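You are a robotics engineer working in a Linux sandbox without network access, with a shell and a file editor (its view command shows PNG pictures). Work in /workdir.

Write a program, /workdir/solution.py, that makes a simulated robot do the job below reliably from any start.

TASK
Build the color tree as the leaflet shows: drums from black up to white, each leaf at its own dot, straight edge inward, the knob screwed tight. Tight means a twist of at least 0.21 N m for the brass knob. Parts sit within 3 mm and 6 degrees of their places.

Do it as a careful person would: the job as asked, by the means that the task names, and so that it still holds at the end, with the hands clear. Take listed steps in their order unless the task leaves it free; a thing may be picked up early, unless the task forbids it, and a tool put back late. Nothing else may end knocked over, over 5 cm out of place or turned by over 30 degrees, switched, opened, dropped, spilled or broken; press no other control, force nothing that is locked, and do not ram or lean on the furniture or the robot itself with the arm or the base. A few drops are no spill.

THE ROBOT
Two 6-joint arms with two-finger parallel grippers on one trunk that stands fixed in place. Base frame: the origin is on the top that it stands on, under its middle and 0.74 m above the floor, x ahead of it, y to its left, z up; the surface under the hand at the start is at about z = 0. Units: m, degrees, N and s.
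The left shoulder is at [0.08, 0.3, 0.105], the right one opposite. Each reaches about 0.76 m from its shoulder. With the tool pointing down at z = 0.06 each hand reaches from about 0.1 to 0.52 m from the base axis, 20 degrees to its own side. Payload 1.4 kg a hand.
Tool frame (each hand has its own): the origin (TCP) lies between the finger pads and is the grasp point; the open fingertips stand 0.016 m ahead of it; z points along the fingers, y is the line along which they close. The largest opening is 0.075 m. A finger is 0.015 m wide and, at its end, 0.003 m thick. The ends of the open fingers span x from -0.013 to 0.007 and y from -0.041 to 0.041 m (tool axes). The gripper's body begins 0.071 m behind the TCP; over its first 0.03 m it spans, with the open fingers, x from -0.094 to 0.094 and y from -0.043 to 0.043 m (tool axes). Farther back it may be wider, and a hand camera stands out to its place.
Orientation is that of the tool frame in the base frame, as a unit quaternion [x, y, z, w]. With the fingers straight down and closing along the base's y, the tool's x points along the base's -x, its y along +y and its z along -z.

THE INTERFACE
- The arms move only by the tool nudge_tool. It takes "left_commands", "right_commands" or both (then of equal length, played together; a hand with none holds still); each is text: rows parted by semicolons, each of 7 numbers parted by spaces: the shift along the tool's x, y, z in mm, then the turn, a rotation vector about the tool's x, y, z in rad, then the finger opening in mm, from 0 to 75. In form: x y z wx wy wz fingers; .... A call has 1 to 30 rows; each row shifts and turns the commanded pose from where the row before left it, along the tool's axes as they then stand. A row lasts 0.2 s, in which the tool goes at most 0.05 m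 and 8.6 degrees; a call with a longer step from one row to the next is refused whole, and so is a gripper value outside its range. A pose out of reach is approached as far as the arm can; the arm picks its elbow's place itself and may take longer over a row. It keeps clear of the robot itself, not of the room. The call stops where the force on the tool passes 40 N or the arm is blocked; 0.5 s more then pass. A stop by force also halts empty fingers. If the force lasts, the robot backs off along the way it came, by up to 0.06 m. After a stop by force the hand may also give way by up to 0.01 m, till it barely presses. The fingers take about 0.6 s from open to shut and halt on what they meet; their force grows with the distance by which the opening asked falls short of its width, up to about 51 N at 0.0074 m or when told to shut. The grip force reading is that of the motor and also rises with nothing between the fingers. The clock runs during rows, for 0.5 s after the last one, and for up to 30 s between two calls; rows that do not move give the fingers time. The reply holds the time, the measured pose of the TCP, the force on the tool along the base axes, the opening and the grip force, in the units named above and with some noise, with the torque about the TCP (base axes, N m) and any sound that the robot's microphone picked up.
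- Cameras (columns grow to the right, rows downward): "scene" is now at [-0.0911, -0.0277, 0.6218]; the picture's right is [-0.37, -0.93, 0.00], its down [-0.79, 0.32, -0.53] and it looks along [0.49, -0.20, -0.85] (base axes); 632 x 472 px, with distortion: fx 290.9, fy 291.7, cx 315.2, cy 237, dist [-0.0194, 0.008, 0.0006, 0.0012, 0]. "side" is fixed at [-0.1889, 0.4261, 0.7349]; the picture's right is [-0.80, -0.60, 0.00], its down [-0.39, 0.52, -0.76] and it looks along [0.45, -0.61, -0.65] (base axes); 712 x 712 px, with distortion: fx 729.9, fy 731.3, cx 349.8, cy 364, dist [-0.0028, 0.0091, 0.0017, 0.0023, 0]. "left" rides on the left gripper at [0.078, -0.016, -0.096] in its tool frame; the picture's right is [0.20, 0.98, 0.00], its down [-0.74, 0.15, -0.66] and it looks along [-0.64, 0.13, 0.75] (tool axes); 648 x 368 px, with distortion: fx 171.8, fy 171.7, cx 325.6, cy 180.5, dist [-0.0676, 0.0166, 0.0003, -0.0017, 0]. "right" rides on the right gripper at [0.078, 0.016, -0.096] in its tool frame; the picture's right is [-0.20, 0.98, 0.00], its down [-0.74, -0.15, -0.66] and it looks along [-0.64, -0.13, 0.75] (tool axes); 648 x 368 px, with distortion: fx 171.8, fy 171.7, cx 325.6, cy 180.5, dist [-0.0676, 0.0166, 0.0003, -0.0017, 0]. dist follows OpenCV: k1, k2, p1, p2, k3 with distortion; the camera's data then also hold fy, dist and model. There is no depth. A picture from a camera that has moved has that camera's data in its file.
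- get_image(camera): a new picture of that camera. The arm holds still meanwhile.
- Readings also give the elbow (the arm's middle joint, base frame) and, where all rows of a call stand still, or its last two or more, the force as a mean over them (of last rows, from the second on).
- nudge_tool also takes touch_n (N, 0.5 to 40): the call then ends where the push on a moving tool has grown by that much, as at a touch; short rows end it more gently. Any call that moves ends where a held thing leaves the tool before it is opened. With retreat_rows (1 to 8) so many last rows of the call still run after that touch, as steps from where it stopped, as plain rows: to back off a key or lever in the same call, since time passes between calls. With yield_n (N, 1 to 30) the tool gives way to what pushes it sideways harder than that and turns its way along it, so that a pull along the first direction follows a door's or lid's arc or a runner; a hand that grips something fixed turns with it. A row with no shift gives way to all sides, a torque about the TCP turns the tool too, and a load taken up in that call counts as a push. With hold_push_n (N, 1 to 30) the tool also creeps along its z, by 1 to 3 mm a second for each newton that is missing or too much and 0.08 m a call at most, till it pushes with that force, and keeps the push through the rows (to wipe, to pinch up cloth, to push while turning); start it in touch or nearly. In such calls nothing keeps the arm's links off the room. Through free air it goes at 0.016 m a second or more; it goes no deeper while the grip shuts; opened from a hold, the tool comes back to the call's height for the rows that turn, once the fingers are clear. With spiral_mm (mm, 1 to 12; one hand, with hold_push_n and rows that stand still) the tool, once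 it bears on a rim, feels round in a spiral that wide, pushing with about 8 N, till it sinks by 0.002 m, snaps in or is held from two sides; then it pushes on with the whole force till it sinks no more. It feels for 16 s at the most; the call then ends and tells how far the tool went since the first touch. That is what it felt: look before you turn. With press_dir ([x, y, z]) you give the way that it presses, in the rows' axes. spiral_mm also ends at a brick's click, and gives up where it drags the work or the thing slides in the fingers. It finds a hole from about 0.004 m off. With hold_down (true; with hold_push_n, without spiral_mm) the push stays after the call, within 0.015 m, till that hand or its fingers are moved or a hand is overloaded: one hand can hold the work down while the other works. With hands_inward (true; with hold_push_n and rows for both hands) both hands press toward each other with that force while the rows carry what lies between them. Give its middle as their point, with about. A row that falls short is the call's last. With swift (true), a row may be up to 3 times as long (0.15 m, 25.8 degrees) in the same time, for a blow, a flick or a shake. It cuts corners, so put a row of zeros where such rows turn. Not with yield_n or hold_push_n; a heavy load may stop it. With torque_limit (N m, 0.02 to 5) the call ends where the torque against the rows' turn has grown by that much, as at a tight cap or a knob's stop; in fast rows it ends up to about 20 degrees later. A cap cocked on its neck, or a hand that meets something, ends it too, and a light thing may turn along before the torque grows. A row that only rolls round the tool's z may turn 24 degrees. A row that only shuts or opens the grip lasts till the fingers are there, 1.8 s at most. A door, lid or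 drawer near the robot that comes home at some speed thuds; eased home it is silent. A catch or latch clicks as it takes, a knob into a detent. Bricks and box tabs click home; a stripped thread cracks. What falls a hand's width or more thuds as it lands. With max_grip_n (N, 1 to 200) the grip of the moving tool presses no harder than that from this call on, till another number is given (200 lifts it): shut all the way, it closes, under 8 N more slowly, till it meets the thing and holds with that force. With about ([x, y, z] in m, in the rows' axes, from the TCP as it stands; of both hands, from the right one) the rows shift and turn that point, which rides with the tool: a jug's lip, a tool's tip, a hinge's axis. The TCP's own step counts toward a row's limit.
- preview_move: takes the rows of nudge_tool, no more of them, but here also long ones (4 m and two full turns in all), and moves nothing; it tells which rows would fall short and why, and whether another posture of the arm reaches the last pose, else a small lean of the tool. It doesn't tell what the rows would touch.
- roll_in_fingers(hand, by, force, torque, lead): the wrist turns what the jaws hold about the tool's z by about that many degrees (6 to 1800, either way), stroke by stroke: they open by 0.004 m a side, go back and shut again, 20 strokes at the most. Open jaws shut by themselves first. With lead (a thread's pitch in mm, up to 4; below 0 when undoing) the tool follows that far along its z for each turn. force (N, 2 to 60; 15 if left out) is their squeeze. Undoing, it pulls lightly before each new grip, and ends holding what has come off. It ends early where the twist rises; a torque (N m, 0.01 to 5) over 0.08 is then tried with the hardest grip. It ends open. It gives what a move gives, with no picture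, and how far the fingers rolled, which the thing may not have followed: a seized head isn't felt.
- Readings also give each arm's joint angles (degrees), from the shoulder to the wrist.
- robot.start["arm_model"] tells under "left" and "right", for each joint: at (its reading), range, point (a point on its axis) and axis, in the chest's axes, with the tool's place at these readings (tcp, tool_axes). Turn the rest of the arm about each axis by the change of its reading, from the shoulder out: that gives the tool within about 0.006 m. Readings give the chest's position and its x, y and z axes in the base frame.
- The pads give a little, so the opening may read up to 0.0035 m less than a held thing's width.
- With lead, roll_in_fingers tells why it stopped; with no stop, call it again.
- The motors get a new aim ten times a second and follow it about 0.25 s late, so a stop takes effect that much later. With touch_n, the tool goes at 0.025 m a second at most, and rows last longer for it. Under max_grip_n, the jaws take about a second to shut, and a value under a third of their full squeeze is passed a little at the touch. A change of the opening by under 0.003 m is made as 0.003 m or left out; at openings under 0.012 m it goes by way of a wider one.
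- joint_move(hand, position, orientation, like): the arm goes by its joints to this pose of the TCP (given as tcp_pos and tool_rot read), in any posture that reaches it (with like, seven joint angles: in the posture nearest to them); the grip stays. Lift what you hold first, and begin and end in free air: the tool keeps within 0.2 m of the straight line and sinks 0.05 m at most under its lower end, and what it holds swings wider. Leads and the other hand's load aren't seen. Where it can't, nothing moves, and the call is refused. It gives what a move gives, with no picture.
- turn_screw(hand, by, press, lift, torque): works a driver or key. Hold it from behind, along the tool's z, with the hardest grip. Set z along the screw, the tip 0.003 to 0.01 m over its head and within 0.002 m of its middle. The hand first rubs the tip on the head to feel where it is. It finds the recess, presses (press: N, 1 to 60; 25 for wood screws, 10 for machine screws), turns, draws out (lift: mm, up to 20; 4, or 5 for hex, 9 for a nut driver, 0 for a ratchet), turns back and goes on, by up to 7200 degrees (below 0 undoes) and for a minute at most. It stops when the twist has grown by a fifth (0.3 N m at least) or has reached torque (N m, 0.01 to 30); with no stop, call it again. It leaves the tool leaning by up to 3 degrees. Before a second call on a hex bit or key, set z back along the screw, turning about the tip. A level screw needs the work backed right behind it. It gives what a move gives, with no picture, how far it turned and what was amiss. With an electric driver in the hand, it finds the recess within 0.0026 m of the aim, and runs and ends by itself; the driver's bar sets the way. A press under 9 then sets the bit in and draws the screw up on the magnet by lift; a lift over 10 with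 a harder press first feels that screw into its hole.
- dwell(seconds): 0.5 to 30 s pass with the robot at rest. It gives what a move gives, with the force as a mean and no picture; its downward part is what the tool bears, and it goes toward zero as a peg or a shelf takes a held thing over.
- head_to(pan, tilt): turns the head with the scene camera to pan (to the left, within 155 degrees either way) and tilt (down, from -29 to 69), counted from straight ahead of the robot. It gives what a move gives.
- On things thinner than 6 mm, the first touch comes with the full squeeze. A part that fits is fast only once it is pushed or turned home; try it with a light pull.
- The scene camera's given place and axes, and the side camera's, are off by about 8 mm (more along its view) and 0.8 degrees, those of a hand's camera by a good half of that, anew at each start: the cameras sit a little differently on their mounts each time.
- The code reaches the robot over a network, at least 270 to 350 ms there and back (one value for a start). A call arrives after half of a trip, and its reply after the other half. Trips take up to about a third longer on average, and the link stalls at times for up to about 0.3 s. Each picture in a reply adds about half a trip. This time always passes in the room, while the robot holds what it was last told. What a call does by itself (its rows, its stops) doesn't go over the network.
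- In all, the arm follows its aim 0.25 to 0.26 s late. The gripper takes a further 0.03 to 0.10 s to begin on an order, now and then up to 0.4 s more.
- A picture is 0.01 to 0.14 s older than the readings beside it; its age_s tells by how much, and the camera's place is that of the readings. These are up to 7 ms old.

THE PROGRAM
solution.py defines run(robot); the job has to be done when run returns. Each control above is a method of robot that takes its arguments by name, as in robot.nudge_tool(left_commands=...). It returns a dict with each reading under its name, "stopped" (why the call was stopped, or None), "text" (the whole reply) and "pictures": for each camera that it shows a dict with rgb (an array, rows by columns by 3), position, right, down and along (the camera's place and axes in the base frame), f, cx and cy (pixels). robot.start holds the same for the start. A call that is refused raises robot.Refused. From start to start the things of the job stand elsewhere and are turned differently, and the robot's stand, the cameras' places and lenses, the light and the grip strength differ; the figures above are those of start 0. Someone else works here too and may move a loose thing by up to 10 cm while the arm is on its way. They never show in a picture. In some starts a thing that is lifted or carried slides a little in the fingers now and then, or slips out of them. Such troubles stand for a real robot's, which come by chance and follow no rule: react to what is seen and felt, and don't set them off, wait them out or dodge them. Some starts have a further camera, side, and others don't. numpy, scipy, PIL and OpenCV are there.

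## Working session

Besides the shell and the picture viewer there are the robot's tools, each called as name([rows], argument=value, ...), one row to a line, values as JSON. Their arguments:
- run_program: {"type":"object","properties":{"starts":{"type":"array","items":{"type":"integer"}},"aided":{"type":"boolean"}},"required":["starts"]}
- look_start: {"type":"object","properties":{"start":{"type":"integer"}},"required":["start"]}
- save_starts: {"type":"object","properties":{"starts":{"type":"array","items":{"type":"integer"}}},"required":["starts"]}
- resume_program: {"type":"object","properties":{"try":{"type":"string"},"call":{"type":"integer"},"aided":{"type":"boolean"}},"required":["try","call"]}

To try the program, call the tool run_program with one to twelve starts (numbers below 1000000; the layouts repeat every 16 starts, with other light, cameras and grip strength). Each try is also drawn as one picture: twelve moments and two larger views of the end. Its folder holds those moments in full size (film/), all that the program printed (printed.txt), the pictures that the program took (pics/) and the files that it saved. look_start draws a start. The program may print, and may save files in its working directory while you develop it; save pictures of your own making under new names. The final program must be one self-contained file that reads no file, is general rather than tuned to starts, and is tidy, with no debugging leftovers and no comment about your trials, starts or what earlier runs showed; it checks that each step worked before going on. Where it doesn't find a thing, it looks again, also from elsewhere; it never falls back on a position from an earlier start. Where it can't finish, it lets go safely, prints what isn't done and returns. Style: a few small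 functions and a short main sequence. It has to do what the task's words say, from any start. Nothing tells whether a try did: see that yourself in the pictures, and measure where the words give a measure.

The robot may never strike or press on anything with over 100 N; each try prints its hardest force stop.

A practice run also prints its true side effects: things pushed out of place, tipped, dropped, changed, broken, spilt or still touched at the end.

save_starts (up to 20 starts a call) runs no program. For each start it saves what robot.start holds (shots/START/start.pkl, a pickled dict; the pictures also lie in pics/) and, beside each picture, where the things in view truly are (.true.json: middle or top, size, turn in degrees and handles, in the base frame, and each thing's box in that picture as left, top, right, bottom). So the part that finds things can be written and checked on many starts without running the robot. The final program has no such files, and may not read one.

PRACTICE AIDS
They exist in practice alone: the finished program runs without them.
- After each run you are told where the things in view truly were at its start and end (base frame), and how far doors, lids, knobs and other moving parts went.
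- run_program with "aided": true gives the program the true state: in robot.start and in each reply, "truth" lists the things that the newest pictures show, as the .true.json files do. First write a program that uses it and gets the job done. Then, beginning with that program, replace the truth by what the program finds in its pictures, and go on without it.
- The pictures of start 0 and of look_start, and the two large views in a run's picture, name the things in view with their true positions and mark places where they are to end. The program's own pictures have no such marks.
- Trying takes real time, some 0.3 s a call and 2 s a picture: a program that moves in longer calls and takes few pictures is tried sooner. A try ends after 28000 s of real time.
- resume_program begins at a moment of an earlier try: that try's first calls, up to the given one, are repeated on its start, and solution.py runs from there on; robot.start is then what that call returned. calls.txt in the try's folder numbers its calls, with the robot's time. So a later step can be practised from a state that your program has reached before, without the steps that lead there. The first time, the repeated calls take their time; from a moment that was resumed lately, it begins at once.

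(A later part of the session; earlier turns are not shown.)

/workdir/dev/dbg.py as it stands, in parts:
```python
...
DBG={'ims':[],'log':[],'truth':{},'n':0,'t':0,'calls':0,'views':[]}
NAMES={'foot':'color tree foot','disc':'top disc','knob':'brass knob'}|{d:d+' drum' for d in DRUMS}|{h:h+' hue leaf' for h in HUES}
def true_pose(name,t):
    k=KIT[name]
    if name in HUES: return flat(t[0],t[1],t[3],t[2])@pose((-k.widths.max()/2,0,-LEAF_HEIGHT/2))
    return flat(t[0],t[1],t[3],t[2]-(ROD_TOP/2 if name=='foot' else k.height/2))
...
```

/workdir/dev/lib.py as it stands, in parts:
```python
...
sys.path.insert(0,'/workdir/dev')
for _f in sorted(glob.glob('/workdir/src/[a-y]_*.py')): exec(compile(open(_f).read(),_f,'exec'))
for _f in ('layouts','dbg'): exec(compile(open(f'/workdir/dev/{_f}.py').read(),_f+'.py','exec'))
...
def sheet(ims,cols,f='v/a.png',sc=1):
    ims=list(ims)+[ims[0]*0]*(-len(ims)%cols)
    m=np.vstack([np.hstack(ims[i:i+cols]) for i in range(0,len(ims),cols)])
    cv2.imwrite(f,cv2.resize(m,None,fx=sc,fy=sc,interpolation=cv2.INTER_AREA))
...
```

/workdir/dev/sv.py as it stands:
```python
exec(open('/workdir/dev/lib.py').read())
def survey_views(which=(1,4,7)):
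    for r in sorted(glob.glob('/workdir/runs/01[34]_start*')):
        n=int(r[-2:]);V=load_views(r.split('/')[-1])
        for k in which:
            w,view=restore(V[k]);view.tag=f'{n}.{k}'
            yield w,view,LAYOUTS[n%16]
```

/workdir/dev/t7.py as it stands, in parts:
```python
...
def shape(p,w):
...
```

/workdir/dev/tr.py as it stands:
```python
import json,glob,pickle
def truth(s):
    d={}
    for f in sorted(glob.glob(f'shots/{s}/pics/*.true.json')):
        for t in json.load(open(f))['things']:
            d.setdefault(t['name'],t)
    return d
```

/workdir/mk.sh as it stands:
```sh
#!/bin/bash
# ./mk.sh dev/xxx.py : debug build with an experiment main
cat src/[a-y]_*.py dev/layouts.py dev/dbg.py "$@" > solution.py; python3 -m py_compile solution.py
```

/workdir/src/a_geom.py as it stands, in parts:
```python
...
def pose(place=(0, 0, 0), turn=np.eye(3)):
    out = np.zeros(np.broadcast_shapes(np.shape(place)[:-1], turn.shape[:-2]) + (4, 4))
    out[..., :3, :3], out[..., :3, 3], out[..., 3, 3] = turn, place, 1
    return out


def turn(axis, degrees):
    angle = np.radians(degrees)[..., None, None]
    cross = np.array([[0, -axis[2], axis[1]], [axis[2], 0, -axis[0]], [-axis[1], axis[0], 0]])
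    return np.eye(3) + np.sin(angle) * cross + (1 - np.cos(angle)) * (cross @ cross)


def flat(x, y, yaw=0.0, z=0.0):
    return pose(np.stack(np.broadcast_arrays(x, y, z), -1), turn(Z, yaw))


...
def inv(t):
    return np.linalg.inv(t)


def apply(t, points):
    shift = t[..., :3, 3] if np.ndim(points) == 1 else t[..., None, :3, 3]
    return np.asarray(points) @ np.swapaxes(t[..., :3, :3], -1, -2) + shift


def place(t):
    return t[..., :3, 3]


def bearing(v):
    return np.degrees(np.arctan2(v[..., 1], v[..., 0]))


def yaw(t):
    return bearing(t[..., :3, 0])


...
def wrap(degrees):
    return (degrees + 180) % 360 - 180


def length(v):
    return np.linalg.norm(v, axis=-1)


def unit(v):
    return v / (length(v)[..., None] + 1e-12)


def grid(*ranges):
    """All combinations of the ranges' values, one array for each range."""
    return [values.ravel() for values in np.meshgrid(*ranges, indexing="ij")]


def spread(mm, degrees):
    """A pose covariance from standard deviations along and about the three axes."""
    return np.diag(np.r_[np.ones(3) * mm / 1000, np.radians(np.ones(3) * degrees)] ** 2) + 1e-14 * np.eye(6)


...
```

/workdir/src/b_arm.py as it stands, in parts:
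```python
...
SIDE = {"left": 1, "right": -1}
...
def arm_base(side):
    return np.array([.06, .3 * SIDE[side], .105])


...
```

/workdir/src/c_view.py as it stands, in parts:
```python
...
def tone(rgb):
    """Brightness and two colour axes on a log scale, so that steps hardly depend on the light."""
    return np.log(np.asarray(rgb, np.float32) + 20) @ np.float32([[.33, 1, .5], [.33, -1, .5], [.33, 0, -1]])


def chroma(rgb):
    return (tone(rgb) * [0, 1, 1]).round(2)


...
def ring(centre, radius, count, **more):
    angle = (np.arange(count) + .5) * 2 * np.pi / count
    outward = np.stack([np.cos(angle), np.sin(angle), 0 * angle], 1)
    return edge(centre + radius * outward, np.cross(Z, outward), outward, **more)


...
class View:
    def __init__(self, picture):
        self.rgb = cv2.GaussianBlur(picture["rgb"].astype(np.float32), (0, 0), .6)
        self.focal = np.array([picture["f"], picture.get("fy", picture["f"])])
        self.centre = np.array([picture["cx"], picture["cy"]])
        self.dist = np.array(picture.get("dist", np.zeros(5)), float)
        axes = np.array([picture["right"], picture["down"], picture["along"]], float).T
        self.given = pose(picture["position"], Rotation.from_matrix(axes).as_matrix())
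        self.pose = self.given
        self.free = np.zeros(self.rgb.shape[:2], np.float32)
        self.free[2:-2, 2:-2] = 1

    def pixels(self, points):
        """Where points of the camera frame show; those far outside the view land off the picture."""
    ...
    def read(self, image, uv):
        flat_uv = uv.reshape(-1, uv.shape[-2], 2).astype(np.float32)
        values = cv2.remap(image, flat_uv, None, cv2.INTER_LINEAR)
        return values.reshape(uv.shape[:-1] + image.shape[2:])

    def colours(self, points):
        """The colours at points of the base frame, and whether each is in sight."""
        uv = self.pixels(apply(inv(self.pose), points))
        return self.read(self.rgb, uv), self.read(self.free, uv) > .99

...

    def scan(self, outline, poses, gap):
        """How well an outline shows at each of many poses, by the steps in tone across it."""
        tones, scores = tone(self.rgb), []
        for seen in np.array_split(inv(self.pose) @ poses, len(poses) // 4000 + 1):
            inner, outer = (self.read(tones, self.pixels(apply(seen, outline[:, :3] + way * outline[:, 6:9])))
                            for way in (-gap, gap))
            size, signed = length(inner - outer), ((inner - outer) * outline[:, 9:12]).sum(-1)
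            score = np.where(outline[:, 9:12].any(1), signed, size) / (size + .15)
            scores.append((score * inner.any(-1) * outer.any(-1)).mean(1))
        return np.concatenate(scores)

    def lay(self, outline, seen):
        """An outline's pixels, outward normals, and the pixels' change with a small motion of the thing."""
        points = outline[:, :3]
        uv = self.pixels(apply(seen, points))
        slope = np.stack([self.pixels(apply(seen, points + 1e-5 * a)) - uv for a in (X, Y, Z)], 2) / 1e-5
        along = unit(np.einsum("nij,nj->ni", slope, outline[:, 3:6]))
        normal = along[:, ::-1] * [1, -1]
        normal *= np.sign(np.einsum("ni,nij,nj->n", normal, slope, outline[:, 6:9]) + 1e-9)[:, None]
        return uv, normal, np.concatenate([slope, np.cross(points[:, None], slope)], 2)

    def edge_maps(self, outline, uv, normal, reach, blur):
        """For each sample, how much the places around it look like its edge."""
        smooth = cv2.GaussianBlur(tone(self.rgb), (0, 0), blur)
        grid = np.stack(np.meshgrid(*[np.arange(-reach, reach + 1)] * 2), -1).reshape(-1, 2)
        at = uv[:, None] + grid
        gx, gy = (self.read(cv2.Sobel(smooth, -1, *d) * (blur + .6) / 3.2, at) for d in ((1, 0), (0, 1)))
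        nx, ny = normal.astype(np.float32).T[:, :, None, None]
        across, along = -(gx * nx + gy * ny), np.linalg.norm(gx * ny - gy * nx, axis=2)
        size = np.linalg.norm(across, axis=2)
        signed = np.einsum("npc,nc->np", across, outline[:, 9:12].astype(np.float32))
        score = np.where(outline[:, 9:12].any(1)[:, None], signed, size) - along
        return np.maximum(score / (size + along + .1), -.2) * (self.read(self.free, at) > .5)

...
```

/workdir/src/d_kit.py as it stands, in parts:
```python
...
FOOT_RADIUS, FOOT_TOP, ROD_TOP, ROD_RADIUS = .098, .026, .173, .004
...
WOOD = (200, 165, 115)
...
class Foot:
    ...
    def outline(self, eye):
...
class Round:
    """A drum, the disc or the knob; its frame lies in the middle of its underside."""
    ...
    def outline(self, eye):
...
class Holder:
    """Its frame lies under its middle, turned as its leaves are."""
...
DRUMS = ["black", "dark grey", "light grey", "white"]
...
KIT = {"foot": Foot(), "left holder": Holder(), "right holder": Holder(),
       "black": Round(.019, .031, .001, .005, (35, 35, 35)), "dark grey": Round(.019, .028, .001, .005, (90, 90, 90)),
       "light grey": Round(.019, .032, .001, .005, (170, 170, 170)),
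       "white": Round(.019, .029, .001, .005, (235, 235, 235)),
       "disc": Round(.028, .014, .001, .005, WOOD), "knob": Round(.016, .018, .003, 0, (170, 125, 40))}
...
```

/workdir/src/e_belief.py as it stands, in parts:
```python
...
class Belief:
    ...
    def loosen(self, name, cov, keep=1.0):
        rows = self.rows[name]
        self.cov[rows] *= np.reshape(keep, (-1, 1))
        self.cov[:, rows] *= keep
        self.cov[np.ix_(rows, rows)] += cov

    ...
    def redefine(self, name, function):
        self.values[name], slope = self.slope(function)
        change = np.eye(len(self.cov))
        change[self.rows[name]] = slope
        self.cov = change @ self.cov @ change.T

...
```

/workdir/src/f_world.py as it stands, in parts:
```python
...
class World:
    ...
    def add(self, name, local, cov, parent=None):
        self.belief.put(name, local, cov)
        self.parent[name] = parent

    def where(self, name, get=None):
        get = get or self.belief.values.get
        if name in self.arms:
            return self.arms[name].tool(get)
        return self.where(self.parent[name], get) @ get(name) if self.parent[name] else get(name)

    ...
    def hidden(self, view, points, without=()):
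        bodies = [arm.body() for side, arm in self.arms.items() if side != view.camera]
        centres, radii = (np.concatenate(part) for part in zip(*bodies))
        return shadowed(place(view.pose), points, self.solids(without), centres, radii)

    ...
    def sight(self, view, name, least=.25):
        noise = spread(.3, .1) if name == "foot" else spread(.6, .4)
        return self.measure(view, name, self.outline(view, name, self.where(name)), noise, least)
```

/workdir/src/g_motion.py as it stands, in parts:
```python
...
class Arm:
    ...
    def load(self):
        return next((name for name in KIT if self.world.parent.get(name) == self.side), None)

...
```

View /workdir/v/a.png

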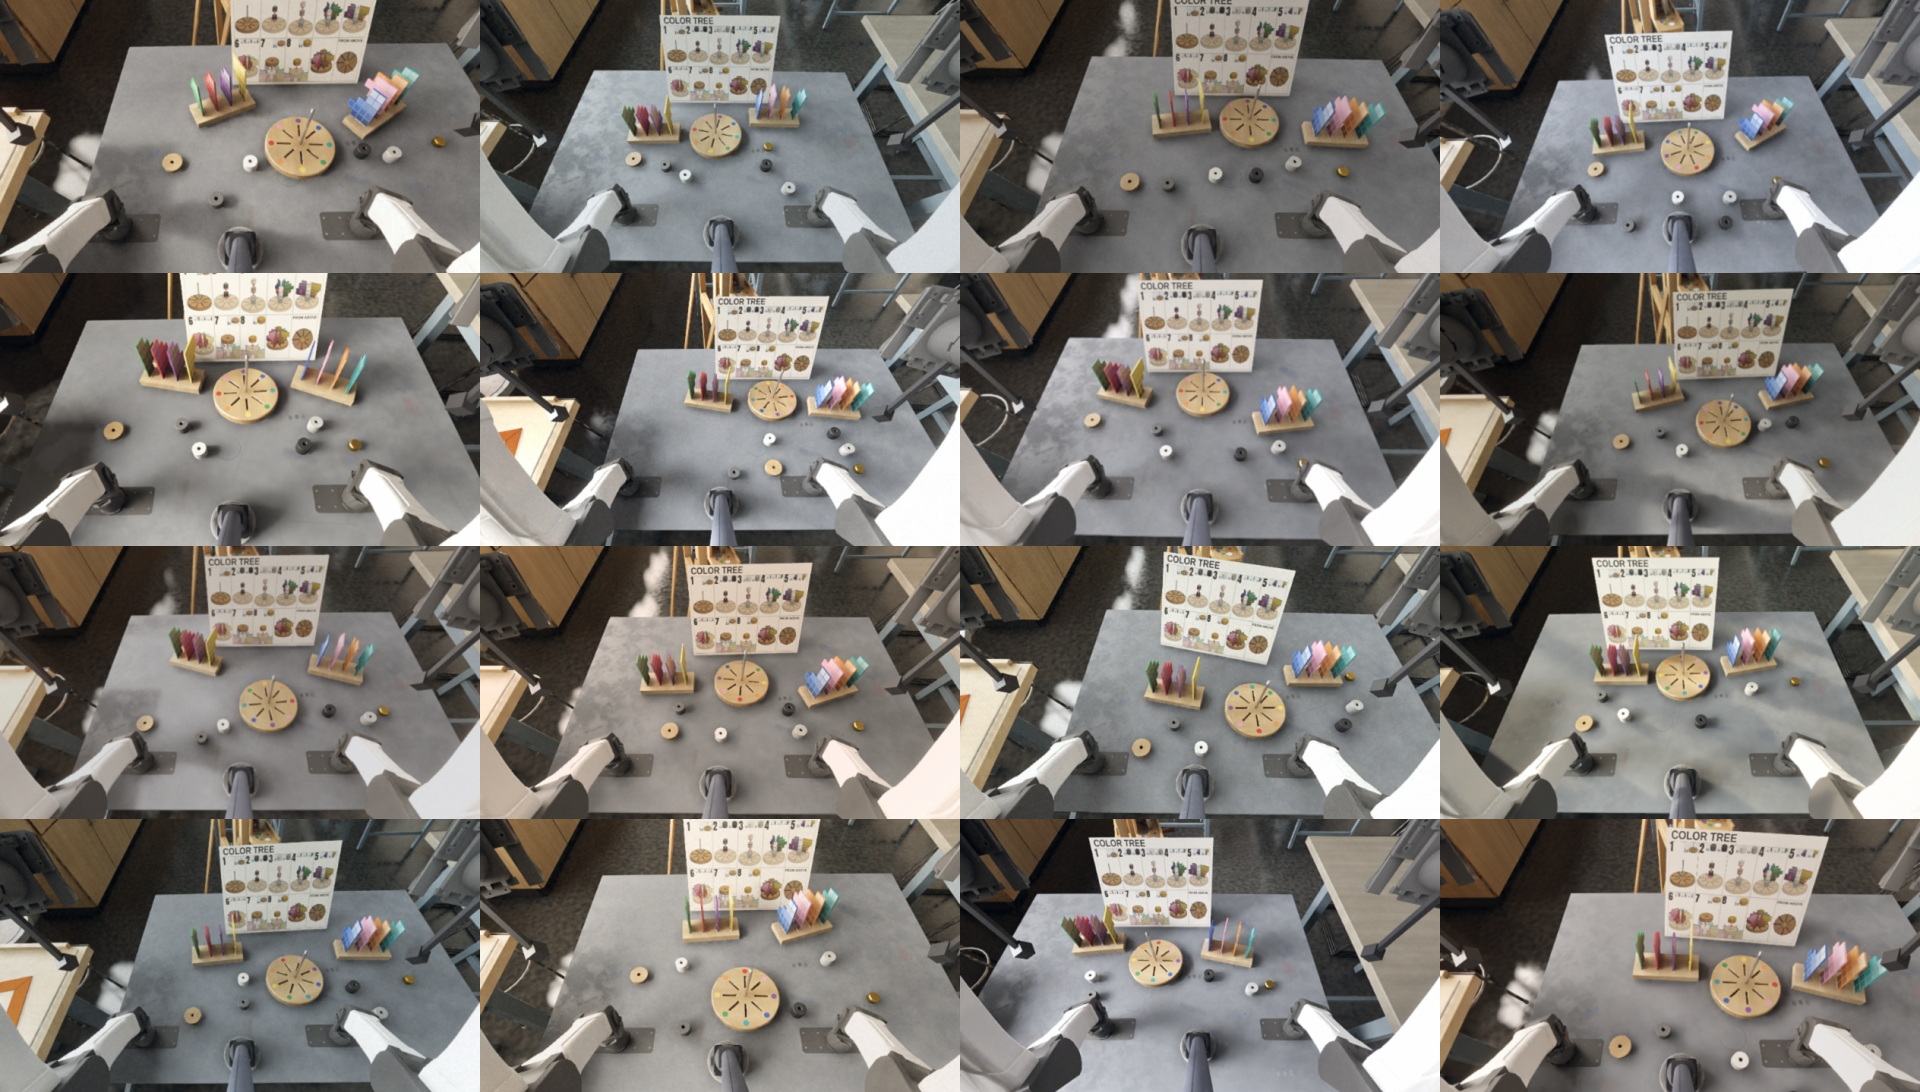

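```bash
cd /workdir && cat > dev/t9.py <<'E'
exec(open('/workdir/dev/sv.py').read())
import time
def table_spots(step):
    x,y=grid(np.arange(-.15,.6,step),np.arange(-.75,.75,step))
    spots=np.c_[x,y,0*x]
    return spots[np.min([length(spots-arm_base(s)) for s in SIDE],0)<.62]
def peaks(poses,scores,apart,count):
    order=np.argsort(-scores)[:3000];best=[]
    while len(order) and len(best)<count:
        best.append(order[0]);order=order[length(place(poses[order])-place(poses[order[0]]))>apart]
    return poses[best],scores[best]
def scan_round(w,view,part,step,count,gap):
    spots=table_spots(step)
    spots=spots[view.colours(spots)[1]]
    poses=pose(spots,turn(Z,bearing(place(view.pose)-spots)))
    return peaks(poses,view.scan(part.outline(np.array([.4,0,.6])),poses,gap),1.8*part.radius,count)
if __name__=='__main__':
  for w,view,lay in survey_views((1,)):
    t=time.time()
    out=view.tag
    for part,names,step,gap in ((Round(.098,.026,.001,0,WOOD),['foot'],.006,.006),(KIT['dark grey'],DRUMS,.003,.0035),(KIT['disc'],['disc'],.003,.004),(KIT['knob'],['knob'],.003,.004)):
        P,S=scan_round(w,view,part,step,len(names)+2,gap)
        tr=np.array([lay[NAMES[n]][:2] for n in names])
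        d=length(place(P)[:,None,:2]-tr).min(1)
        out+=' | '+' '.join(f"{s:.2f}{'*' if e<.04 else ' '}" for s,e in zip(S,d))
    print(out,f'{time.time()-t:.1f}')
E
python3 dev/t9.py
```

```text
Traceback (most recent call last):
  File "/workdir/dev/t9.py", line 22, in <module>
    P,S=scan_round(w,view,part,step,len(names)+2,gap)
        ~~~~~~~~~~^^^^^^^^^^^^^^^^^^^^^^^^^^^^^^^^^^^
  File "/workdir/dev/t9.py", line 14, in scan_round
    spots=spots[view.colours(spots)[1]]
                ~~~~~~~~~~~~^^^^^^^
  File "/workdir/src/c_view.py", line 70, in colours
    return self.read(self.rgb, uv), self.read(self.free, uv) > .99
           ~~~~~~~~~^^^^^^^^^^^^^^
  File "/workdir/src/c_view.py", line 64, in read
    values = cv2.remap(image, flat_uv, None, cv2.INTER_LINEAR)
cv2.error: OpenCV(4.12.0) /io/opencv/modules/imgproc/src/imgwarp.cpp:1713: error: (-215:Assertion failed) dst.cols < SHRT_MAX && dst.rows < SHRT_MAX && src.cols < SHRT_MAX && src.rows < SHRT_MAX in function 'remap'
```

```bash
cd /workdir && python3 - <<'E'
import re
s=open('src/c_view.py').read()
s=s.replace('''        flat_uv = uv.reshape(-1, uv.shape[-2], 2).astype(np.float32)
        values = cv2.remap(image, flat_uv, None, cv2.INTER_LINEAR)
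        return values.reshape(uv.shape[:-1] + image.shape[2:])
''','''        count = uv.size // 2
        rows = np.resize(uv.astype(np.float32), (count // 512 + 1, 512, 2))
        values = cv2.remap(image, rows, None, cv2.INTER_LINEAR).reshape(-1, *image.shape[2:])
        return values[:count].reshape(uv.shape[:-1] + image.shape[2:])
''')
open('src/c_view.py','w').write(s)
E
python3 dev/t9.py
```

```text
16.1 | 0.51* 0.28  0.26  | 0.73* 0.71* 0.70* 0.62  0.61* 0.60  | 0.58* 0.45  0.40  | 0.72* 0.45  0.44  3.2
17.1 | 0.51* 0.32  0.26  | 0.73* 0.71* 0.68* 0.63  0.62  0.58  | 0.53* 0.36  0.35  | 0.64* 0.50  0.46  3.7
18.1 | 0.50* 0.29  0.26  | 0.75* 0.74* 0.70* 0.62  0.59  0.58  | 0.63* 0.40  0.35  | 0.72* 0.48  0.45  4.0
19.1 | 0.47* 0.32  0.24  | 0.76* 0.70* 0.68* 0.63  0.59  0.58  | 0.56* 0.36  0.34  | 0.49  0.46  0.44  4.4
20.1 | 0.44* 0.31  0.24  | 0.75* 0.70* 0.69  0.68* 0.66  0.64  | 0.61* 0.38  0.35  | 0.70* 0.45  0.43  4.1
21.1 | 0.48* 0.31  0.24  | 0.70* 0.70* 0.69* 0.63  0.59* 0.58  | 0.55* 0.37  0.36  | 0.71* 0.45  0.44  4.6
22.1 | 0.51* 0.34  0.23  | 0.71* 0.71* 0.71* 0.62  0.61  0.60  | 0.54* 0.41  0.37  | 0.49  0.48  0.42  4.3
23.1 | 0.54* 0.32  0.27  | 0.71* 0.70* 0.66* 0.59  0.59  0.58  | 0.60* 0.38  0.34  | 0.68* 0.46  0.42  4.4
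24.1 | 0.53* 0.31  0.27  | 0.72* 0.69* 0.67* 0.66  0.61  0.61  | 0.56* 0.37  0.35  | 0.70* 0.51  0.45  4.4
25.1 | 0.49* 0.28  0.25  | 0.74* 0.73* 0.71* 0.60  0.59  0.58  | 0.60* 0.37  0.36  | 0.71* 0.47  0.46  4.3
26.1 | 0.53* 0.32  0.30  | 0.78* 0.74* 0.68* 0.61  0.60  0.58  | 0.63* 0.39  0.38  | 0.69* 0.49  0.48  4.5
27.1 | 0.46* 0.29  0.28  | 0.69* 0.68* 0.67* 0.63  0.62  0.61  | 0.60* 0.43  0.37  | 0.68* 0.53  0.45  4.2
28.1 | 0.55* 0.32  0.27  | 0.74* 0.73* 0.63* 0.61  0.58  0.57  | 0.64* 0.39  0.36  | 0.72* 0.47  0.44  4.6
29.1 | 0.50* 0.30  0.26  | 0.68* 0.67* 0.66* 0.63  0.59  0.58  | 0.57* 0.40  0.37  | 0.72* 0.41  0.41  4.4
30.1 | 0.51* 0.33  0.27  | 0.73* 0.67* 0.66  0.65* 0.63  0.63  | 0.38  0.37  0.34  | 0.68* 0.45  0.44  4.5
31.1 | 0.50* 0.29  0.27  | 0.79* 0.72* 0.60  0.59  0.58  0.58  | 0.63* 0.38  0.38  | 0.51  0.49  0.48  4.0
```

```bash
cd /workdir && cat > dev/t10.py <<'E'
exec(open('/workdir/dev/t9.py').read().split("if __name__")[0])
def tones_at(view,T,poses,points):
    out=[]
    for seen in np.array_split(inv(view.pose)@poses,len(poses)//4000+1):
        out.append(view.read(T,view.pixels(apply(seen,points))))
    return np.concatenate(out)
rows=[]
for w,view,lay in survey_views((1,4,7)):
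    part=KIT['dark grey']
    P,S=scan_round(w,view,part,.003,40,.0035)
    T=tone(view.rgb)
    o=part.outline(np.array([.4,0,.6]));o=o[o[:,9]==0];o=np.vstack([o[:32],o[-14:]])
    top=tones_at(view,T,P,ring(Z*.03,.0115,12)[:,:3])
    hole=tones_at(view,T,P,np.vstack([ring(Z*.03,.002,5)[:,:3]]))[...,0].min(1)
    around=tones_at(view,T,P,o[:,:3]+.009*o[:,6:9])
    tr=np.array([lay[NAMES[n]][:2] for n in DRUMS])
    d=length(place(P)[:,None,:2]-tr)
    hid=w.hidden(view,place(P)+.03*Z)
    mt,ma=np.median(top,1),np.median(around,1)
    for i in range(len(P)):
        rows.append((float(view.tag),d[i].argmin() if d[i].min()<.034 else -1,S[i],hid[i],mt[i,0]-hole[i],np.abs(top[i]-mt[i]).sum(1).mean(),np.abs(around[i]-ma[i]).sum(1).mean(),mt[i,0]-ma[i,0],length((mt-ma)[i,1:]),*place(P[i])[:2],mt[i,0]))
rows=np.array(rows);np.save('v/rows.npy',rows)
for k in range(-1,4):
    r=rows[(rows[:,1]==k)&(rows[:,3]==0)]
    print(k,len(r));print(np.percentile(r[:,[2,4,5,6,7,8,11]],[0,5,50,95,100],axis=0))
E
python3 dev/t10.py
```

```text
-1 1268
[[ 0.45 -0.17  0.01  0.04 -1.25  0.    3.69]
 [ 0.47 -0.01  0.07  0.17 -0.68  0.01  4.1 ]
 [ 0.52  0.12  0.2   0.46 -0.21  0.15  4.7 ]
 [ 0.59  0.49  0.5   0.7   0.37  0.49  5.23]
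 [ 0.69  1.4   0.84  1.5   1.23  0.71  5.48]]
0 43
[[ 0.53  0.2   0.02  0.05 -0.59  0.02  4.19]
 [ 0.57  0.29  0.02  0.05 -0.57  0.04  4.26]
 [ 0.7   0.84  0.04  0.11 -0.5   0.05  4.45]
 [ 0.74  1.03  0.06  0.19 -0.31  0.07  4.54]
 [ 0.75  1.1   0.28  0.35 -0.26  0.08  4.68]]
1 48
[[ 0.5   0.3   0.01  0.1  -0.69  0.02  4.35]
 [ 0.52  0.77  0.01  0.1  -0.06  0.03  4.76]
 [ 0.56  1.32  0.02  0.14  0.01  0.05  4.97]
 [ 0.59  1.73  0.03  0.26  0.08  0.06  5.09]
 [ 0.61  1.85  0.3   0.37  0.35  0.07  5.23]]
2 36
[[0.59 0.28 0.01 0.07 0.28 0.02 5.13]
 [0.64 0.41 0.01 0.07 0.31 0.03 5.14]
 [0.69 0.87 0.02 0.13 0.42 0.05 5.31]
 [0.71 1.27 0.04 0.22 0.6  0.07 5.41]
 [0.73 1.38 0.1  0.24 0.63 0.07 5.42]]
3 49
[[ 0.55  0.18  0.    0.08 -0.67  0.    4.34]
 [ 0.6   0.38  0.01  0.1  -0.22  0.01  4.78]
 [ 0.71  0.95  0.01  0.13  0.52  0.04  5.47]
 [ 0.77  1.35  0.07  0.2   0.6   0.07  5.56]
 [ 0.79  1.49  0.16  0.22  0.62  0.08  5.56]]
```

```bash
cd /workdir && cat > dev/t11.py <<'E'
import numpy as np
np.set_printoptions(precision=2,suppress=True,linewidth=200)
r=np.load('v/rows.npy');r=r[r[:,3]==0]
sc=r[:,2]+.3*np.minimum(r[:,4],1)-1.*r[:,5]-.4*r[:,6]-.5*r[:,8]
neg=r[:,1]<0
o=np.argsort(-sc[neg])[:8];print(np.c_[sc[neg][o],r[neg][o]])
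o=np.argsort(sc[~neg])[:22];print(np.c_[sc[~neg][o],r[~neg][o]])
good=(sc>.65)&~neg
for k in range(4): print(k,np.percentile(r[good&(r[:,1]==k)][:,[7,11]],[0,5,50,95,100],axis=0).T)
for t in np.unique(r[:,0]):
    m=good&(r[:,0]==t);a=r[m];a=a[np.argsort(a[:,1])]
    if {2,3}<=set(a[:,1]): print(t,(a[-1]-a[-2])[[7,11]],end=';')
E
python3 dev/t11.py
```

```text
[[ 0.6  27.4  -1.    0.51  0.    1.3   0.01  0.21  0.23  0.22  0.18  0.28  5.29]
 [ 0.59 24.4  -1.    0.49  0.    1.21  0.05  0.17  0.33  0.16  0.17  0.29  5.2 ]
 [ 0.59 27.1  -1.    0.51  0.    1.34  0.02  0.21  0.22  0.23  0.18  0.29  5.3 ]
 [ 0.57 23.4  -1.    0.49  0.    0.97  0.01  0.23  0.32  0.21  0.21  0.19  5.1 ]
 [ 0.57 22.4  -1.    0.51  0.    0.89  0.03  0.21  0.43  0.19  0.29  0.35  5.36]
 [ 0.57 24.1  -1.    0.48  0.    0.93  0.05  0.16  0.35  0.14  0.18  0.3   5.19]
 [ 0.56 26.7  -1.    0.49  0.    0.96  0.12  0.2   0.01  0.01  0.23 -0.23  5.21]
 [ 0.56 25.7  -1.    0.51  0.    1.37  0.01  0.29  0.29  0.23  0.15  0.15  5.23]]
[[ 0.24 30.4   1.    0.56  0.    0.46  0.3   0.36 -0.66  0.02  0.17  0.33  4.41]
 [ 0.29 16.7   0.    0.53  0.    0.31  0.19  0.35 -0.37  0.02  0.29 -0.34  4.68]
 [ 0.37 20.1   1.    0.5   0.    0.3   0.15  0.16 -0.69  0.02  0.26  0.13  4.35]
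 [ 0.38 20.7   3.    0.55  0.    0.21  0.16  0.16 -0.59  0.02  0.18  0.07  4.44]
 [ 0.39 20.4   3.    0.55  0.    0.28  0.15  0.18 -0.62  0.02  0.19  0.08  4.41]
 [ 0.42 23.7   0.    0.56  0.    0.2   0.06  0.24 -0.26  0.08  0.29 -0.4   4.49]
 [ 0.44 20.1   3.    0.56  0.    0.18  0.1   0.17 -0.67  0.03  0.18  0.07  4.34]
 [ 0.47 25.7   0.    0.57  0.    0.8   0.28  0.09 -0.51  0.04  0.23 -0.23  4.47]
 [ 0.58 26.4   2.    0.59  0.    0.42  0.08  0.08  0.43  0.05  0.25 -0.51  5.3 ]
 [ 0.65 23.1   2.    0.7   0.    0.28  0.02  0.21  0.63  0.05  0.28 -0.3   5.13]
 [ 0.65 23.1   0.    0.66  0.    0.29  0.04  0.07 -0.44  0.04  0.29 -0.4   4.19]
 [ 0.66 27.4   2.    0.67  0.    0.37  0.03  0.15  0.45  0.07  0.31 -0.24  5.41]
 [ 0.68 23.4   0.    0.64  0.    0.34  0.02  0.05 -0.42  0.05  0.29 -0.4   4.23]
 [ 0.68 21.1   0.    0.7   0.    0.29  0.05  0.09 -0.59  0.04  0.25 -0.41  4.48]
 [ 0.68 22.7   1.    0.53  0.    0.81  0.02  0.12 -0.05  0.05  0.26  0.14  5.  ]
 [ 0.69 27.7   1.    0.56  0.    0.8   0.02  0.19  0.07  0.03  0.29  0.26  5.08]
 [ 0.7  23.4   1.    0.55  0.    0.76  0.01  0.1  -0.03  0.05  0.25  0.06  4.86]
 [ 0.7  30.4   1.    0.58  0.    1.26  0.02  0.37  0.35  0.03  0.19  0.36  5.22]
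 [ 0.7  30.1   1.    0.54  0.    1.6   0.01  0.28  0.08  0.03  0.18  0.37  5.23]
 [ 0.71 25.7   1.    0.52  0.    1.22  0.03  0.15  0.03  0.05  0.24  0.13  4.91]
 [ 0.71 19.7   1.    0.5   0.    1.32  0.02  0.12  0.02  0.05  0.02  0.16  5.04]
 [ 0.71 28.1   2.    0.63  0.    0.78  0.02  0.23  0.35  0.07  0.12 -0.45  5.13]]
0 [[-0.59 -0.57 -0.5  -0.32 -0.28]
 [ 4.19  4.26  4.44  4.52  4.55]]
1 [[-0.07 -0.05  0.01  0.09  0.35]
 [ 4.76  4.78  4.97  5.09  5.23]]
2 [[0.28 0.31 0.42 0.57 0.62]
 [5.13 5.15 5.32 5.41 5.42]]
3 [[0.35 0.36 0.52 0.6  0.62]
 [5.31 5.33 5.5  5.56 5.56]]
16.1 [-0.13  0.27];16.4 [-0.12  0.27];17.1 [0.21 0.13];17.4 [0.2  0.15];17.7 [0.16 0.18];18.1 [0.09 0.17];18.4 [0.1  0.16];19.1 [0.13 0.16];19.4 [0.1  0.19];19.7 [0.17 0.2 ];20.1 [0.2  0.15];20.4 [0.21 0.13];20.7 [0.26 0.17];21.1 [0.02 0.17];21.4 [-0.02  0.17];22.1 [-0.01  0.17];22.4 [-0.04  0.18];23.4 [-0.11  0.23];23.7 [-0.02  0.25];24.1 [0.06 0.17];24.4 [0.05 0.18];25.1 [0.06 0.17];25.4 [0.05 0.19];26.1 [0.12 0.19];27.1 [-0.02  0.12];27.4 [-0.02  0.13];28.1 [0.23 0.27];29.1 [-0.02  0.19];29.4 [-0.02  0.15];29.7 [0.01 0.27];30.1 [0.05 0.15];30.4 [0.05 0.16];
```

save_starts(starts=[32,33,34,35,36,37,38,39,40,41,42,43,44,45,46,47,48,49,50,51])

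```text
shots/32: start.pkl, pics/000_scene.true.json, pics/000_right.true.json, pics/000_left.true.json, pics/000_side.true.json
shots/33: start.pkl, pics/000_scene.true.json, pics/000_right.true.json, pics/000_left.true.json, pics/000_side.true.json
shots/34: start.pkl, pics/000_scene.true.json, pics/000_right.true.json, pics/000_left.true.json, pics/000_side.true.json
shots/35: start.pkl, pics/000_scene.true.json, pics/000_right.true.json, pics/000_left.true.json, pics/000_side.true.json
shots/36: start.pkl, pics/000_scene.true.json, pics/000_right.true.json, pics/000_left.true.json, pics/000_side.true.json
shots/37: start.pkl, pics/000_scene.true.json, pics/000_right.true.json, pics/000_left.true.json, pics/000_side.true.json
shots/38: start.pkl, pics/000_scene.true.json, pics/000_right.true.json, pics/000_left.true.json, pics/000_side.true.json
shots/39: start.pkl, pics/000_scene.true.json, pics/000_right.true.json, pics/000_left.true.json, pics/000_side.true.json
shots/40: start.pkl, pics/000_scene.true.json, pics/000_right.true.json, pics/000_left.true.json, pics/000_side.true.json
shots/41: start.pkl, pics/000_scene.true.json, pics/000_right.true.json, pics/000_left.true.json, pics/000_side.true.json
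shots/42: start.pkl, pics/000_scene.true.json, pics/000_right.true.json, pics/000_left.true.json, pics/000_side.true.json
shots/43: start.pkl, pics/000_scene.true.json, pics/000_right.true.json, pics/000_left.true.json, pics/000_side.true.json
shots/44: start.pkl, pics/000_scene.true.json, pics/000_right.true.json, pics/000_left.true.json, pics/000_side.true.json
shots/45: start.pkl, pics/000_scene.true.json, pics/000_right.true.json, pics/000_left.true.json, pics/000_side.true.json
shots/46: start.pkl, pics/000_scene.true.json, pics/000_right.true.json, pics/000_left.true.json, pics/000_side.true.json
shots/47: start.pkl, pics/000_scene.true.json, pics/000_right.true.json, pics/000_left.true.json, pics/000_side.true.json
shots/48: start.pkl, pics/000_scene.true.json, pics/000_right.true.json, pics/000_left.true.json, pics/000_side.true.json
shots/49: start.pkl, pics/000_scene.true.json, pics/000_right.true.json, pics/000_left.true.json, pics/000_side.true.json
shots/50: start.pkl, pics/000_scene.true.json, pics/000_right.true.json, pics/000_left.true.json, pics/000_side.true.json
shots/51: start.pkl, pics/000_scene.true.json, pics/000_right.true.json, pics/000_left.true.json, pics/000_side.true.json
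```

```bash
cd /workdir && python3 - <<'E'
s=open('src/c_view.py').read()
a=s.index('    def scan(');b=s.index('    def lay(')
s=s[:a]+'''    def tones(self, poses, points):
        """The tones at a thing's points, for each of many poses of the thing."""
        parts = np.array_split(inv(self.pose) @ poses, len(poses) // 4000 + 1)
        return np.concatenate([self.read(self.tone, self.pixels(apply(seen, points))) for seen in parts])

    def scan(self, outline, poses, gap):
        """How well an outline shows at each of many poses, by the steps in tone across it."""
        inner, outer = (self.tones(poses, outline[:, :3] + way * outline[:, 6:9]) for way in (-gap, gap))
        size, signed = length(inner - outer), ((inner - outer) * outline[:, 9:12]).sum(-1)
        score = np.where(outline[:, 9:12].any(1), signed, size) / (size + .15)
        return (score * inner.any(-1) * outer.any(-1)).mean(1)

'''+s[b:]
s=s.replace('''        self.focal = np''','''        self.tone = tone(self.rgb)
        self.focal = np''').replace('cv2.GaussianBlur(tone(self.rgb), (0, 0), blur)','cv2.GaussianBlur(self.tone, (0, 0), blur)')
open('src/c_view.py','w').write(s)
E
cat > src/h2_find.py <<'E'
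# ---------------------------------------------------------------- finding the things in a picture

def scatter(tones):
    return np.abs(tones - np.median(tones, 1, keepdims=True)).sum(-1).mean(-1)


def open_spots(world, view, step, height, without):
    """The spots of the table within reach over which the view shows a point at that height."""
    spots = place(flat(*grid(np.arange(-.2, .62, step), np.arange(-.8, .8, step))))
    spots = spots[np.min([length(spots - arm_base(side)) for side in SIDE], 0) < .64]
    spots = spots[view.colours(spots + height * Z)[1]]
    return spots[~world.hidden(view, spots + height * Z, without)]


def warmth(view, spots, height):
    """How much more the colour of wood shows over each spot than on the table at large."""
    along = view.tones(pose(spots), [height * Z])[:, 0] @ unit(chroma(WOOD))
    return along - np.median(along)


def peaks(poses, scores, apart, count, least):
    order, best = np.argsort(-scores)[:np.count_nonzero(scores > least)], []
    while len(order) and len(best) < count:
        best.append(order[0])
        order = order[length(place(poses)[order] - place(poses)[order[0]]) > apart]
    say("peaks", scores[best], least)  #DBG
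    return poses[best]


def round_scores(view, part, spots, gap):
    """Poses of a round part at the spots, and how well its outline shows around a plain top."""
    poses = pose(spots, turn(Z, bearing(place(view.pose) - spots)))
    top = view.tones(poses, ring(Z * part.height, .6 * part.radius, 12)[:, :3])
    return poses, view.scan(part.outline(np.array([.4, 0, .6])), poses, gap) - .5 * scatter(top)


def adopt(world, view, name, where):
    """Believes that a thing stands where a picture shows it, as far as that camera's pose can be trusted."""
    seen = inv(view.pose) @ where

    def on_table(get):
        eye = world.where(view.camera + " eye", get)
        ray = place(eye @ pose(place(seen))) - place(eye)
        return pose(place(eye) - ray * place(eye)[..., 2:] / ray[..., 2:], turn(Z, yaw(eye @ seen)))

    world.add(name, where, spread(0, 0))
    world.belief.redefine(name, on_table)
    world.belief.loosen(name, spread([3, 3, .2], [.1, .1, 0 if isinstance(KIT[name], Round) else 2.5]))
    if not world.sight(view, name).good:
        world.forget(name)


def find_dots(view, centres):
    """The pose of the foot, near one of the centres and turned any way, that puts each dot on its colour."""
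    near = np.arange(-.009, .01, .003)
    poses = (pose(centres)[:, None] @ flat(*grid(near, near, np.arange(0, 360, 4)))).reshape(-1, 4, 4)
    return peaks(poses, view.scan(KIT["foot"].outline(None)[::2], poses, .004), 0, 1, .2)


def find_foot(world, view):
    spots = open_spots(world, view, .005, FOOT_TOP, list(KIT))
    rim = Round(FOOT_RADIUS, FOOT_TOP, .001, 0, WOOD).outline(np.array([.4, 0, .6]))
    poses = pose(spots, turn(Z, bearing(place(view.pose) - spots)))
    return find_dots(view, place(peaks(poses, view.scan(rim, poses, .006), .03, 2, .15)))


def find_holders(world, view, count):
    holder = Holder()
    spots = open_spots(world, view, .005, holder.height, [])
    fronts = pose(spots[warmth(view, spots, holder.height) > .15])
    poses = (fronts[:, None] @ flat(0, 0, np.arange(-60, 61, 4)) @ pose(X * (holder.half[0] - .008))).reshape(-1, 4, 4)
    outline = holder.outline(np.array([-.4, 0, .6]))
    return peaks(poses, view.scan(outline[outline[:, 0] < .02], poses, .005), .1, count, .15)


def find_round(world, view, name):
    spots = open_spots(world, view, .003, KIT[name].height, [])
    spots = spots[warmth(view, spots, KIT[name].height) > .1]
    return peaks(*round_scores(view, KIT[name], spots, .004), .03, 3, .1)


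def find_drums(world, view, count):
    part = KIT["dark grey"]
    spots = open_spots(world, view, .003, part.height, [])
    hole = view.tones(pose(spots), ring(Z * part.height, .002, 4)[:, :3])[..., 0].min(1)
    depth = view.tones(pose(spots), ring(Z * part.height, .011, 6)[:, :3])[..., 0].min(1) - hole
    poses, scores = round_scores(view, part, spots[depth > .1], .0035)
    return peaks(poses, scores + .3 * np.minimum(depth[depth > .1], 1), .034, count, .1)


E
python3 - <<'E'
s=open('/workdir/src/f_world.py').read()
s=s.replace('''    def where(self''','''    def forget(self, name):
        self.parent.pop(name, None)

    def where(self''',1)
open('/workdir/src/f_world.py','w').write(s)
E
sed -i 's#src/\[a-y\]_\*.py#src/[a-y]*_*.py#' mk.sh dev/lib.py; ls src/[a-y]*_*.py
cat > dev/t12.py <<'E'
exec(open('/workdir/dev/sv.py').read())
last={}
def say(*a): last['s']=a[1]
which=tuple(map(int,sys.argv[1].split(',')))
for w,view,lay in survey_views(which):
    t=time.time();out=view.tag
    for n in KIT: w.forget(n)
    def show(P,names,tol=.04):
        tr=np.array([lay[NAMES[n]][:2] for n in names])
        d=length(place(P)[:,None,:2]-tr).min(1)
        return ' | '+' '.join(f"{s:.2f}{'*' if e<tol else ' '}" for s,e in zip(last['s'],d))
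    P=find_foot(w,view);out+=show(P,['foot'])
    adopt(w,view,'foot',P[0]);out+=f" yaw {wrap(yaw(w.where('foot'))-lay[NAMES['foot']][3]):5.1f}" if 'foot' in w.parent else ' LOST'
    P=find_holders(w,view,3);out+=show(P,['red','pink'],.06)
    for p,n in zip(sorted(P[:2],key=lambda p:-p[1,3]),('left holder','right holder')):
        adopt(w,view,n,p);out+=f" {wrap(yaw(w.where(n))-lay[NAMES['red' if n[0]=='l' else 'pink']][3]):5.1f}" if n in w.parent else ' LOST'
    for n in ('disc','knob'):
        P=find_round(w,view,n);out+=show(P[:2],[n])
        if len(P) and last['s'][0]>.45: adopt(w,view,n,P[0]);out+='' if n in w.parent else ' LOST'
    out+=show(find_drums(w,view,5),DRUMS)
    print(out,f'{time.time()-t:.1f}')
E
python3 dev/t12.py 1
```

```text
src/a_geom.py
src/b_arm.py
src/c_view.py
src/d_kit.py
src/e_belief.py
src/f_world.py
src/g_motion.py
src/h2_find.py
src/h_look.py
src/i_rounds.py
src/j_leaves.py
16.1 | 0.71* yaw   0.8 | 0.53* 0.41  0.35*   0.4 LOST | 0.56* 0.34  | 0.66* 0.40  | 1.02* 1.00* 0.91* 0.89* 0.74  5.6
17.1 | 0.69* yaw   0.1 | 0.46* 0.46* 0.29  LOST  -3.0 | 0.53* 0.27  | 0.58* 0.43  | 1.01* 0.97* 0.97* 0.87* 0.75  5.8
18.1 | 0.67* yaw  -0.2 | 0.49* 0.40  0.38*  -0.3 LOST | 0.61* 0.28  | 0.67* 0.43  | 1.03* 1.00* 0.99* 0.85* 0.76  6.6
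19.1 | 0.69* yaw   0.9 | 0.49* 0.45* 0.32    0.8 LOST | 0.55* 0.28  | 0.42  0.40  | 1.06* 0.99* 0.88* 0.81* 0.74  5.8
20.1 | 0.67* yaw   1.0 | 0.37* 0.36* 0.33  LOST LOST | 0.60* 0.31  | 0.63* 0.44  | 1.06* 0.97* 0.95* 0.86* 0.79  5.1
21.1 | 0.64* yaw   0.4 | 0.47* 0.41  0.39  LOST  -4.5 | 0.53* 0.42  | 0.63* 0.41  | 0.97* 0.92* 0.88* 0.78* 0.70  5.9
22.1 | 0.58* yaw  -1.1 | 0.46* 0.43* 0.31  LOST  -0.4 | 0.53* 0.28  | 0.45  0.42  | 0.95* 0.95* 0.89* 0.84* 0.71  4.5
23.1 | 0.64* yaw   0.8 | 0.53* 0.45* 0.36    0.7   1.3 | 0.58* 0.25  | 0.58* 0.41  | 0.95* 0.80* 0.79* 0.73* 0.73  5.1
24.1 | 0.63* yaw   0.7 | 0.44* 0.41  0.36*   2.1 LOST | 0.53* 0.28  | 0.62* 0.45  | 0.91* 0.88* 0.86* 0.82* 0.73  5.6
25.1 | 0.62* yaw  -0.2 | 0.46* 0.46* 0.32   -1.7   0.3 | 0.59* 0.27  | 0.64* 0.41  | 1.04* 0.99* 0.95* 0.85* 0.76  5.2
26.1 | 0.74* yaw  -0.5 | 0.45* 0.42* 0.38   -1.2  -0.9 | 0.62* 0.30  | 0.62* 0.43  | 1.08* 0.97* 0.90* 0.85* 0.75  5.3
27.1 | 0.56* yaw   0.4 | 0.44* 0.43* 0.37   -0.4   0.1 | 0.59* 0.31  | 0.61* 0.43  | 0.92* 0.91* 0.87* 0.86* 0.77  4.8
28.1 | 0.71* yaw   0.5 | 0.51* 0.43  0.41*   1.1 LOST | 0.63* 0.33  | 0.64* 0.41  | 0.95* 0.87* 0.82* 0.82* 0.77  6.0
29.1 | 0.72* yaw   0.2 | 0.46* 0.44* 0.36    0.1 LOST | 0.56* 0.25  | 0.67* 0.35  | 0.93* 0.91* 0.90* 0.84* 0.75  4.7
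30.1 | 0.66* yaw  -0.2 | 0.46* 0.42* 0.30  LOST   0.6 | 0.29  0.26  | 0.56* 0.43  | 0.99* 0.97* 0.96* 0.82* 0.61  5.4
31.1 | 0.72* yaw  -0.2 | 0.45* 0.39  0.35*   1.3 LOST | 0.62* 0.29  | 0.45  0.44  | 1.08* 1.01* 0.88* 0.68  0.61  5.2
```

```bash
cd /workdir && cat > dev/t13.py <<'E'
exec(open('/workdir/dev/sv.py').read())
def wire(view,T,pts,col,im,M):
    uv=view.pixels(apply(inv(view.pose)@T,np.array(pts)));uv=uv@M[:,:2].T+M[:,2]
    cv2.polylines(im,[(uv*16).round().astype(np.int32)],True,col,1,cv2.LINE_AA,4)
ims=[]
for k,(w,view,lay) in enumerate(survey_views((1,))):
    if k not in (0,2,4,13): continue
    T=true_pose('foot',lay[NAMES['foot']]);T[2,3]=0
    w.add('foot',T,spread(.3,[.01,.01,.3]));w.sight(view,'foot');w.sight(view,'foot')
    for h in ('red','pink'):
        T=true_pose(h,lay[NAMES[h]])@inv(Holder.seats[1]);T[2,3]=0
        c=view.pixels(apply(inv(view.pose),place(T)+.04*Z));sc=4.5
        M=np.array([[sc,0,240-sc*c[0]],[0,sc,240-sc*c[1]]])
        im=cv2.warpAffine(view.rgb[...,::-1].clip(0,255).astype(np.uint8),M,(480,480),flags=cv2.INTER_CUBIC)
        for z in (0,.024): wire(view,T,[(x,y,z) for x,y in ((.04,.095),(.04,-.095),(-.04,-.095),(-.04,.095))],(0,255,0),im,M)
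        ims.append(im)
sheet(ims,4)
for n in (0,1,2):
    for t in json.load(open(f'shots/{n}/pics/000_scene.true.json'))['things']:
        if 'holder' in t['name']: print(t)
E
python3 dev/t13.py
```

```text
{'name': 'leaf holder', 'centre': [0.434, 0.051, 0.012], 'size': [0.19, 0.08, 0.024], 'yaw': -66.0, 'tilt': 0, 'foot_top_z': [0.0, 0.024], 'box': [175, 182, 255, 243]}
{'name': 'leaf holder', 'centre': [0.367, 0.253, 0.012], 'size': [0.19, 0.08, 0.024], 'yaw': -88.0, 'tilt': 0, 'foot_top_z': [0.0, 0.024], 'box': [162, 257, 236, 296]}
{'name': 'leaf holder', 'centre': [0.39, 0.071, 0.012], 'size': [0.19, 0.08, 0.024], 'yaw': -82.0, 'tilt': 0, 'foot_top_z': [0.0, 0.024], 'box': [187, 192, 277, 248]}
```

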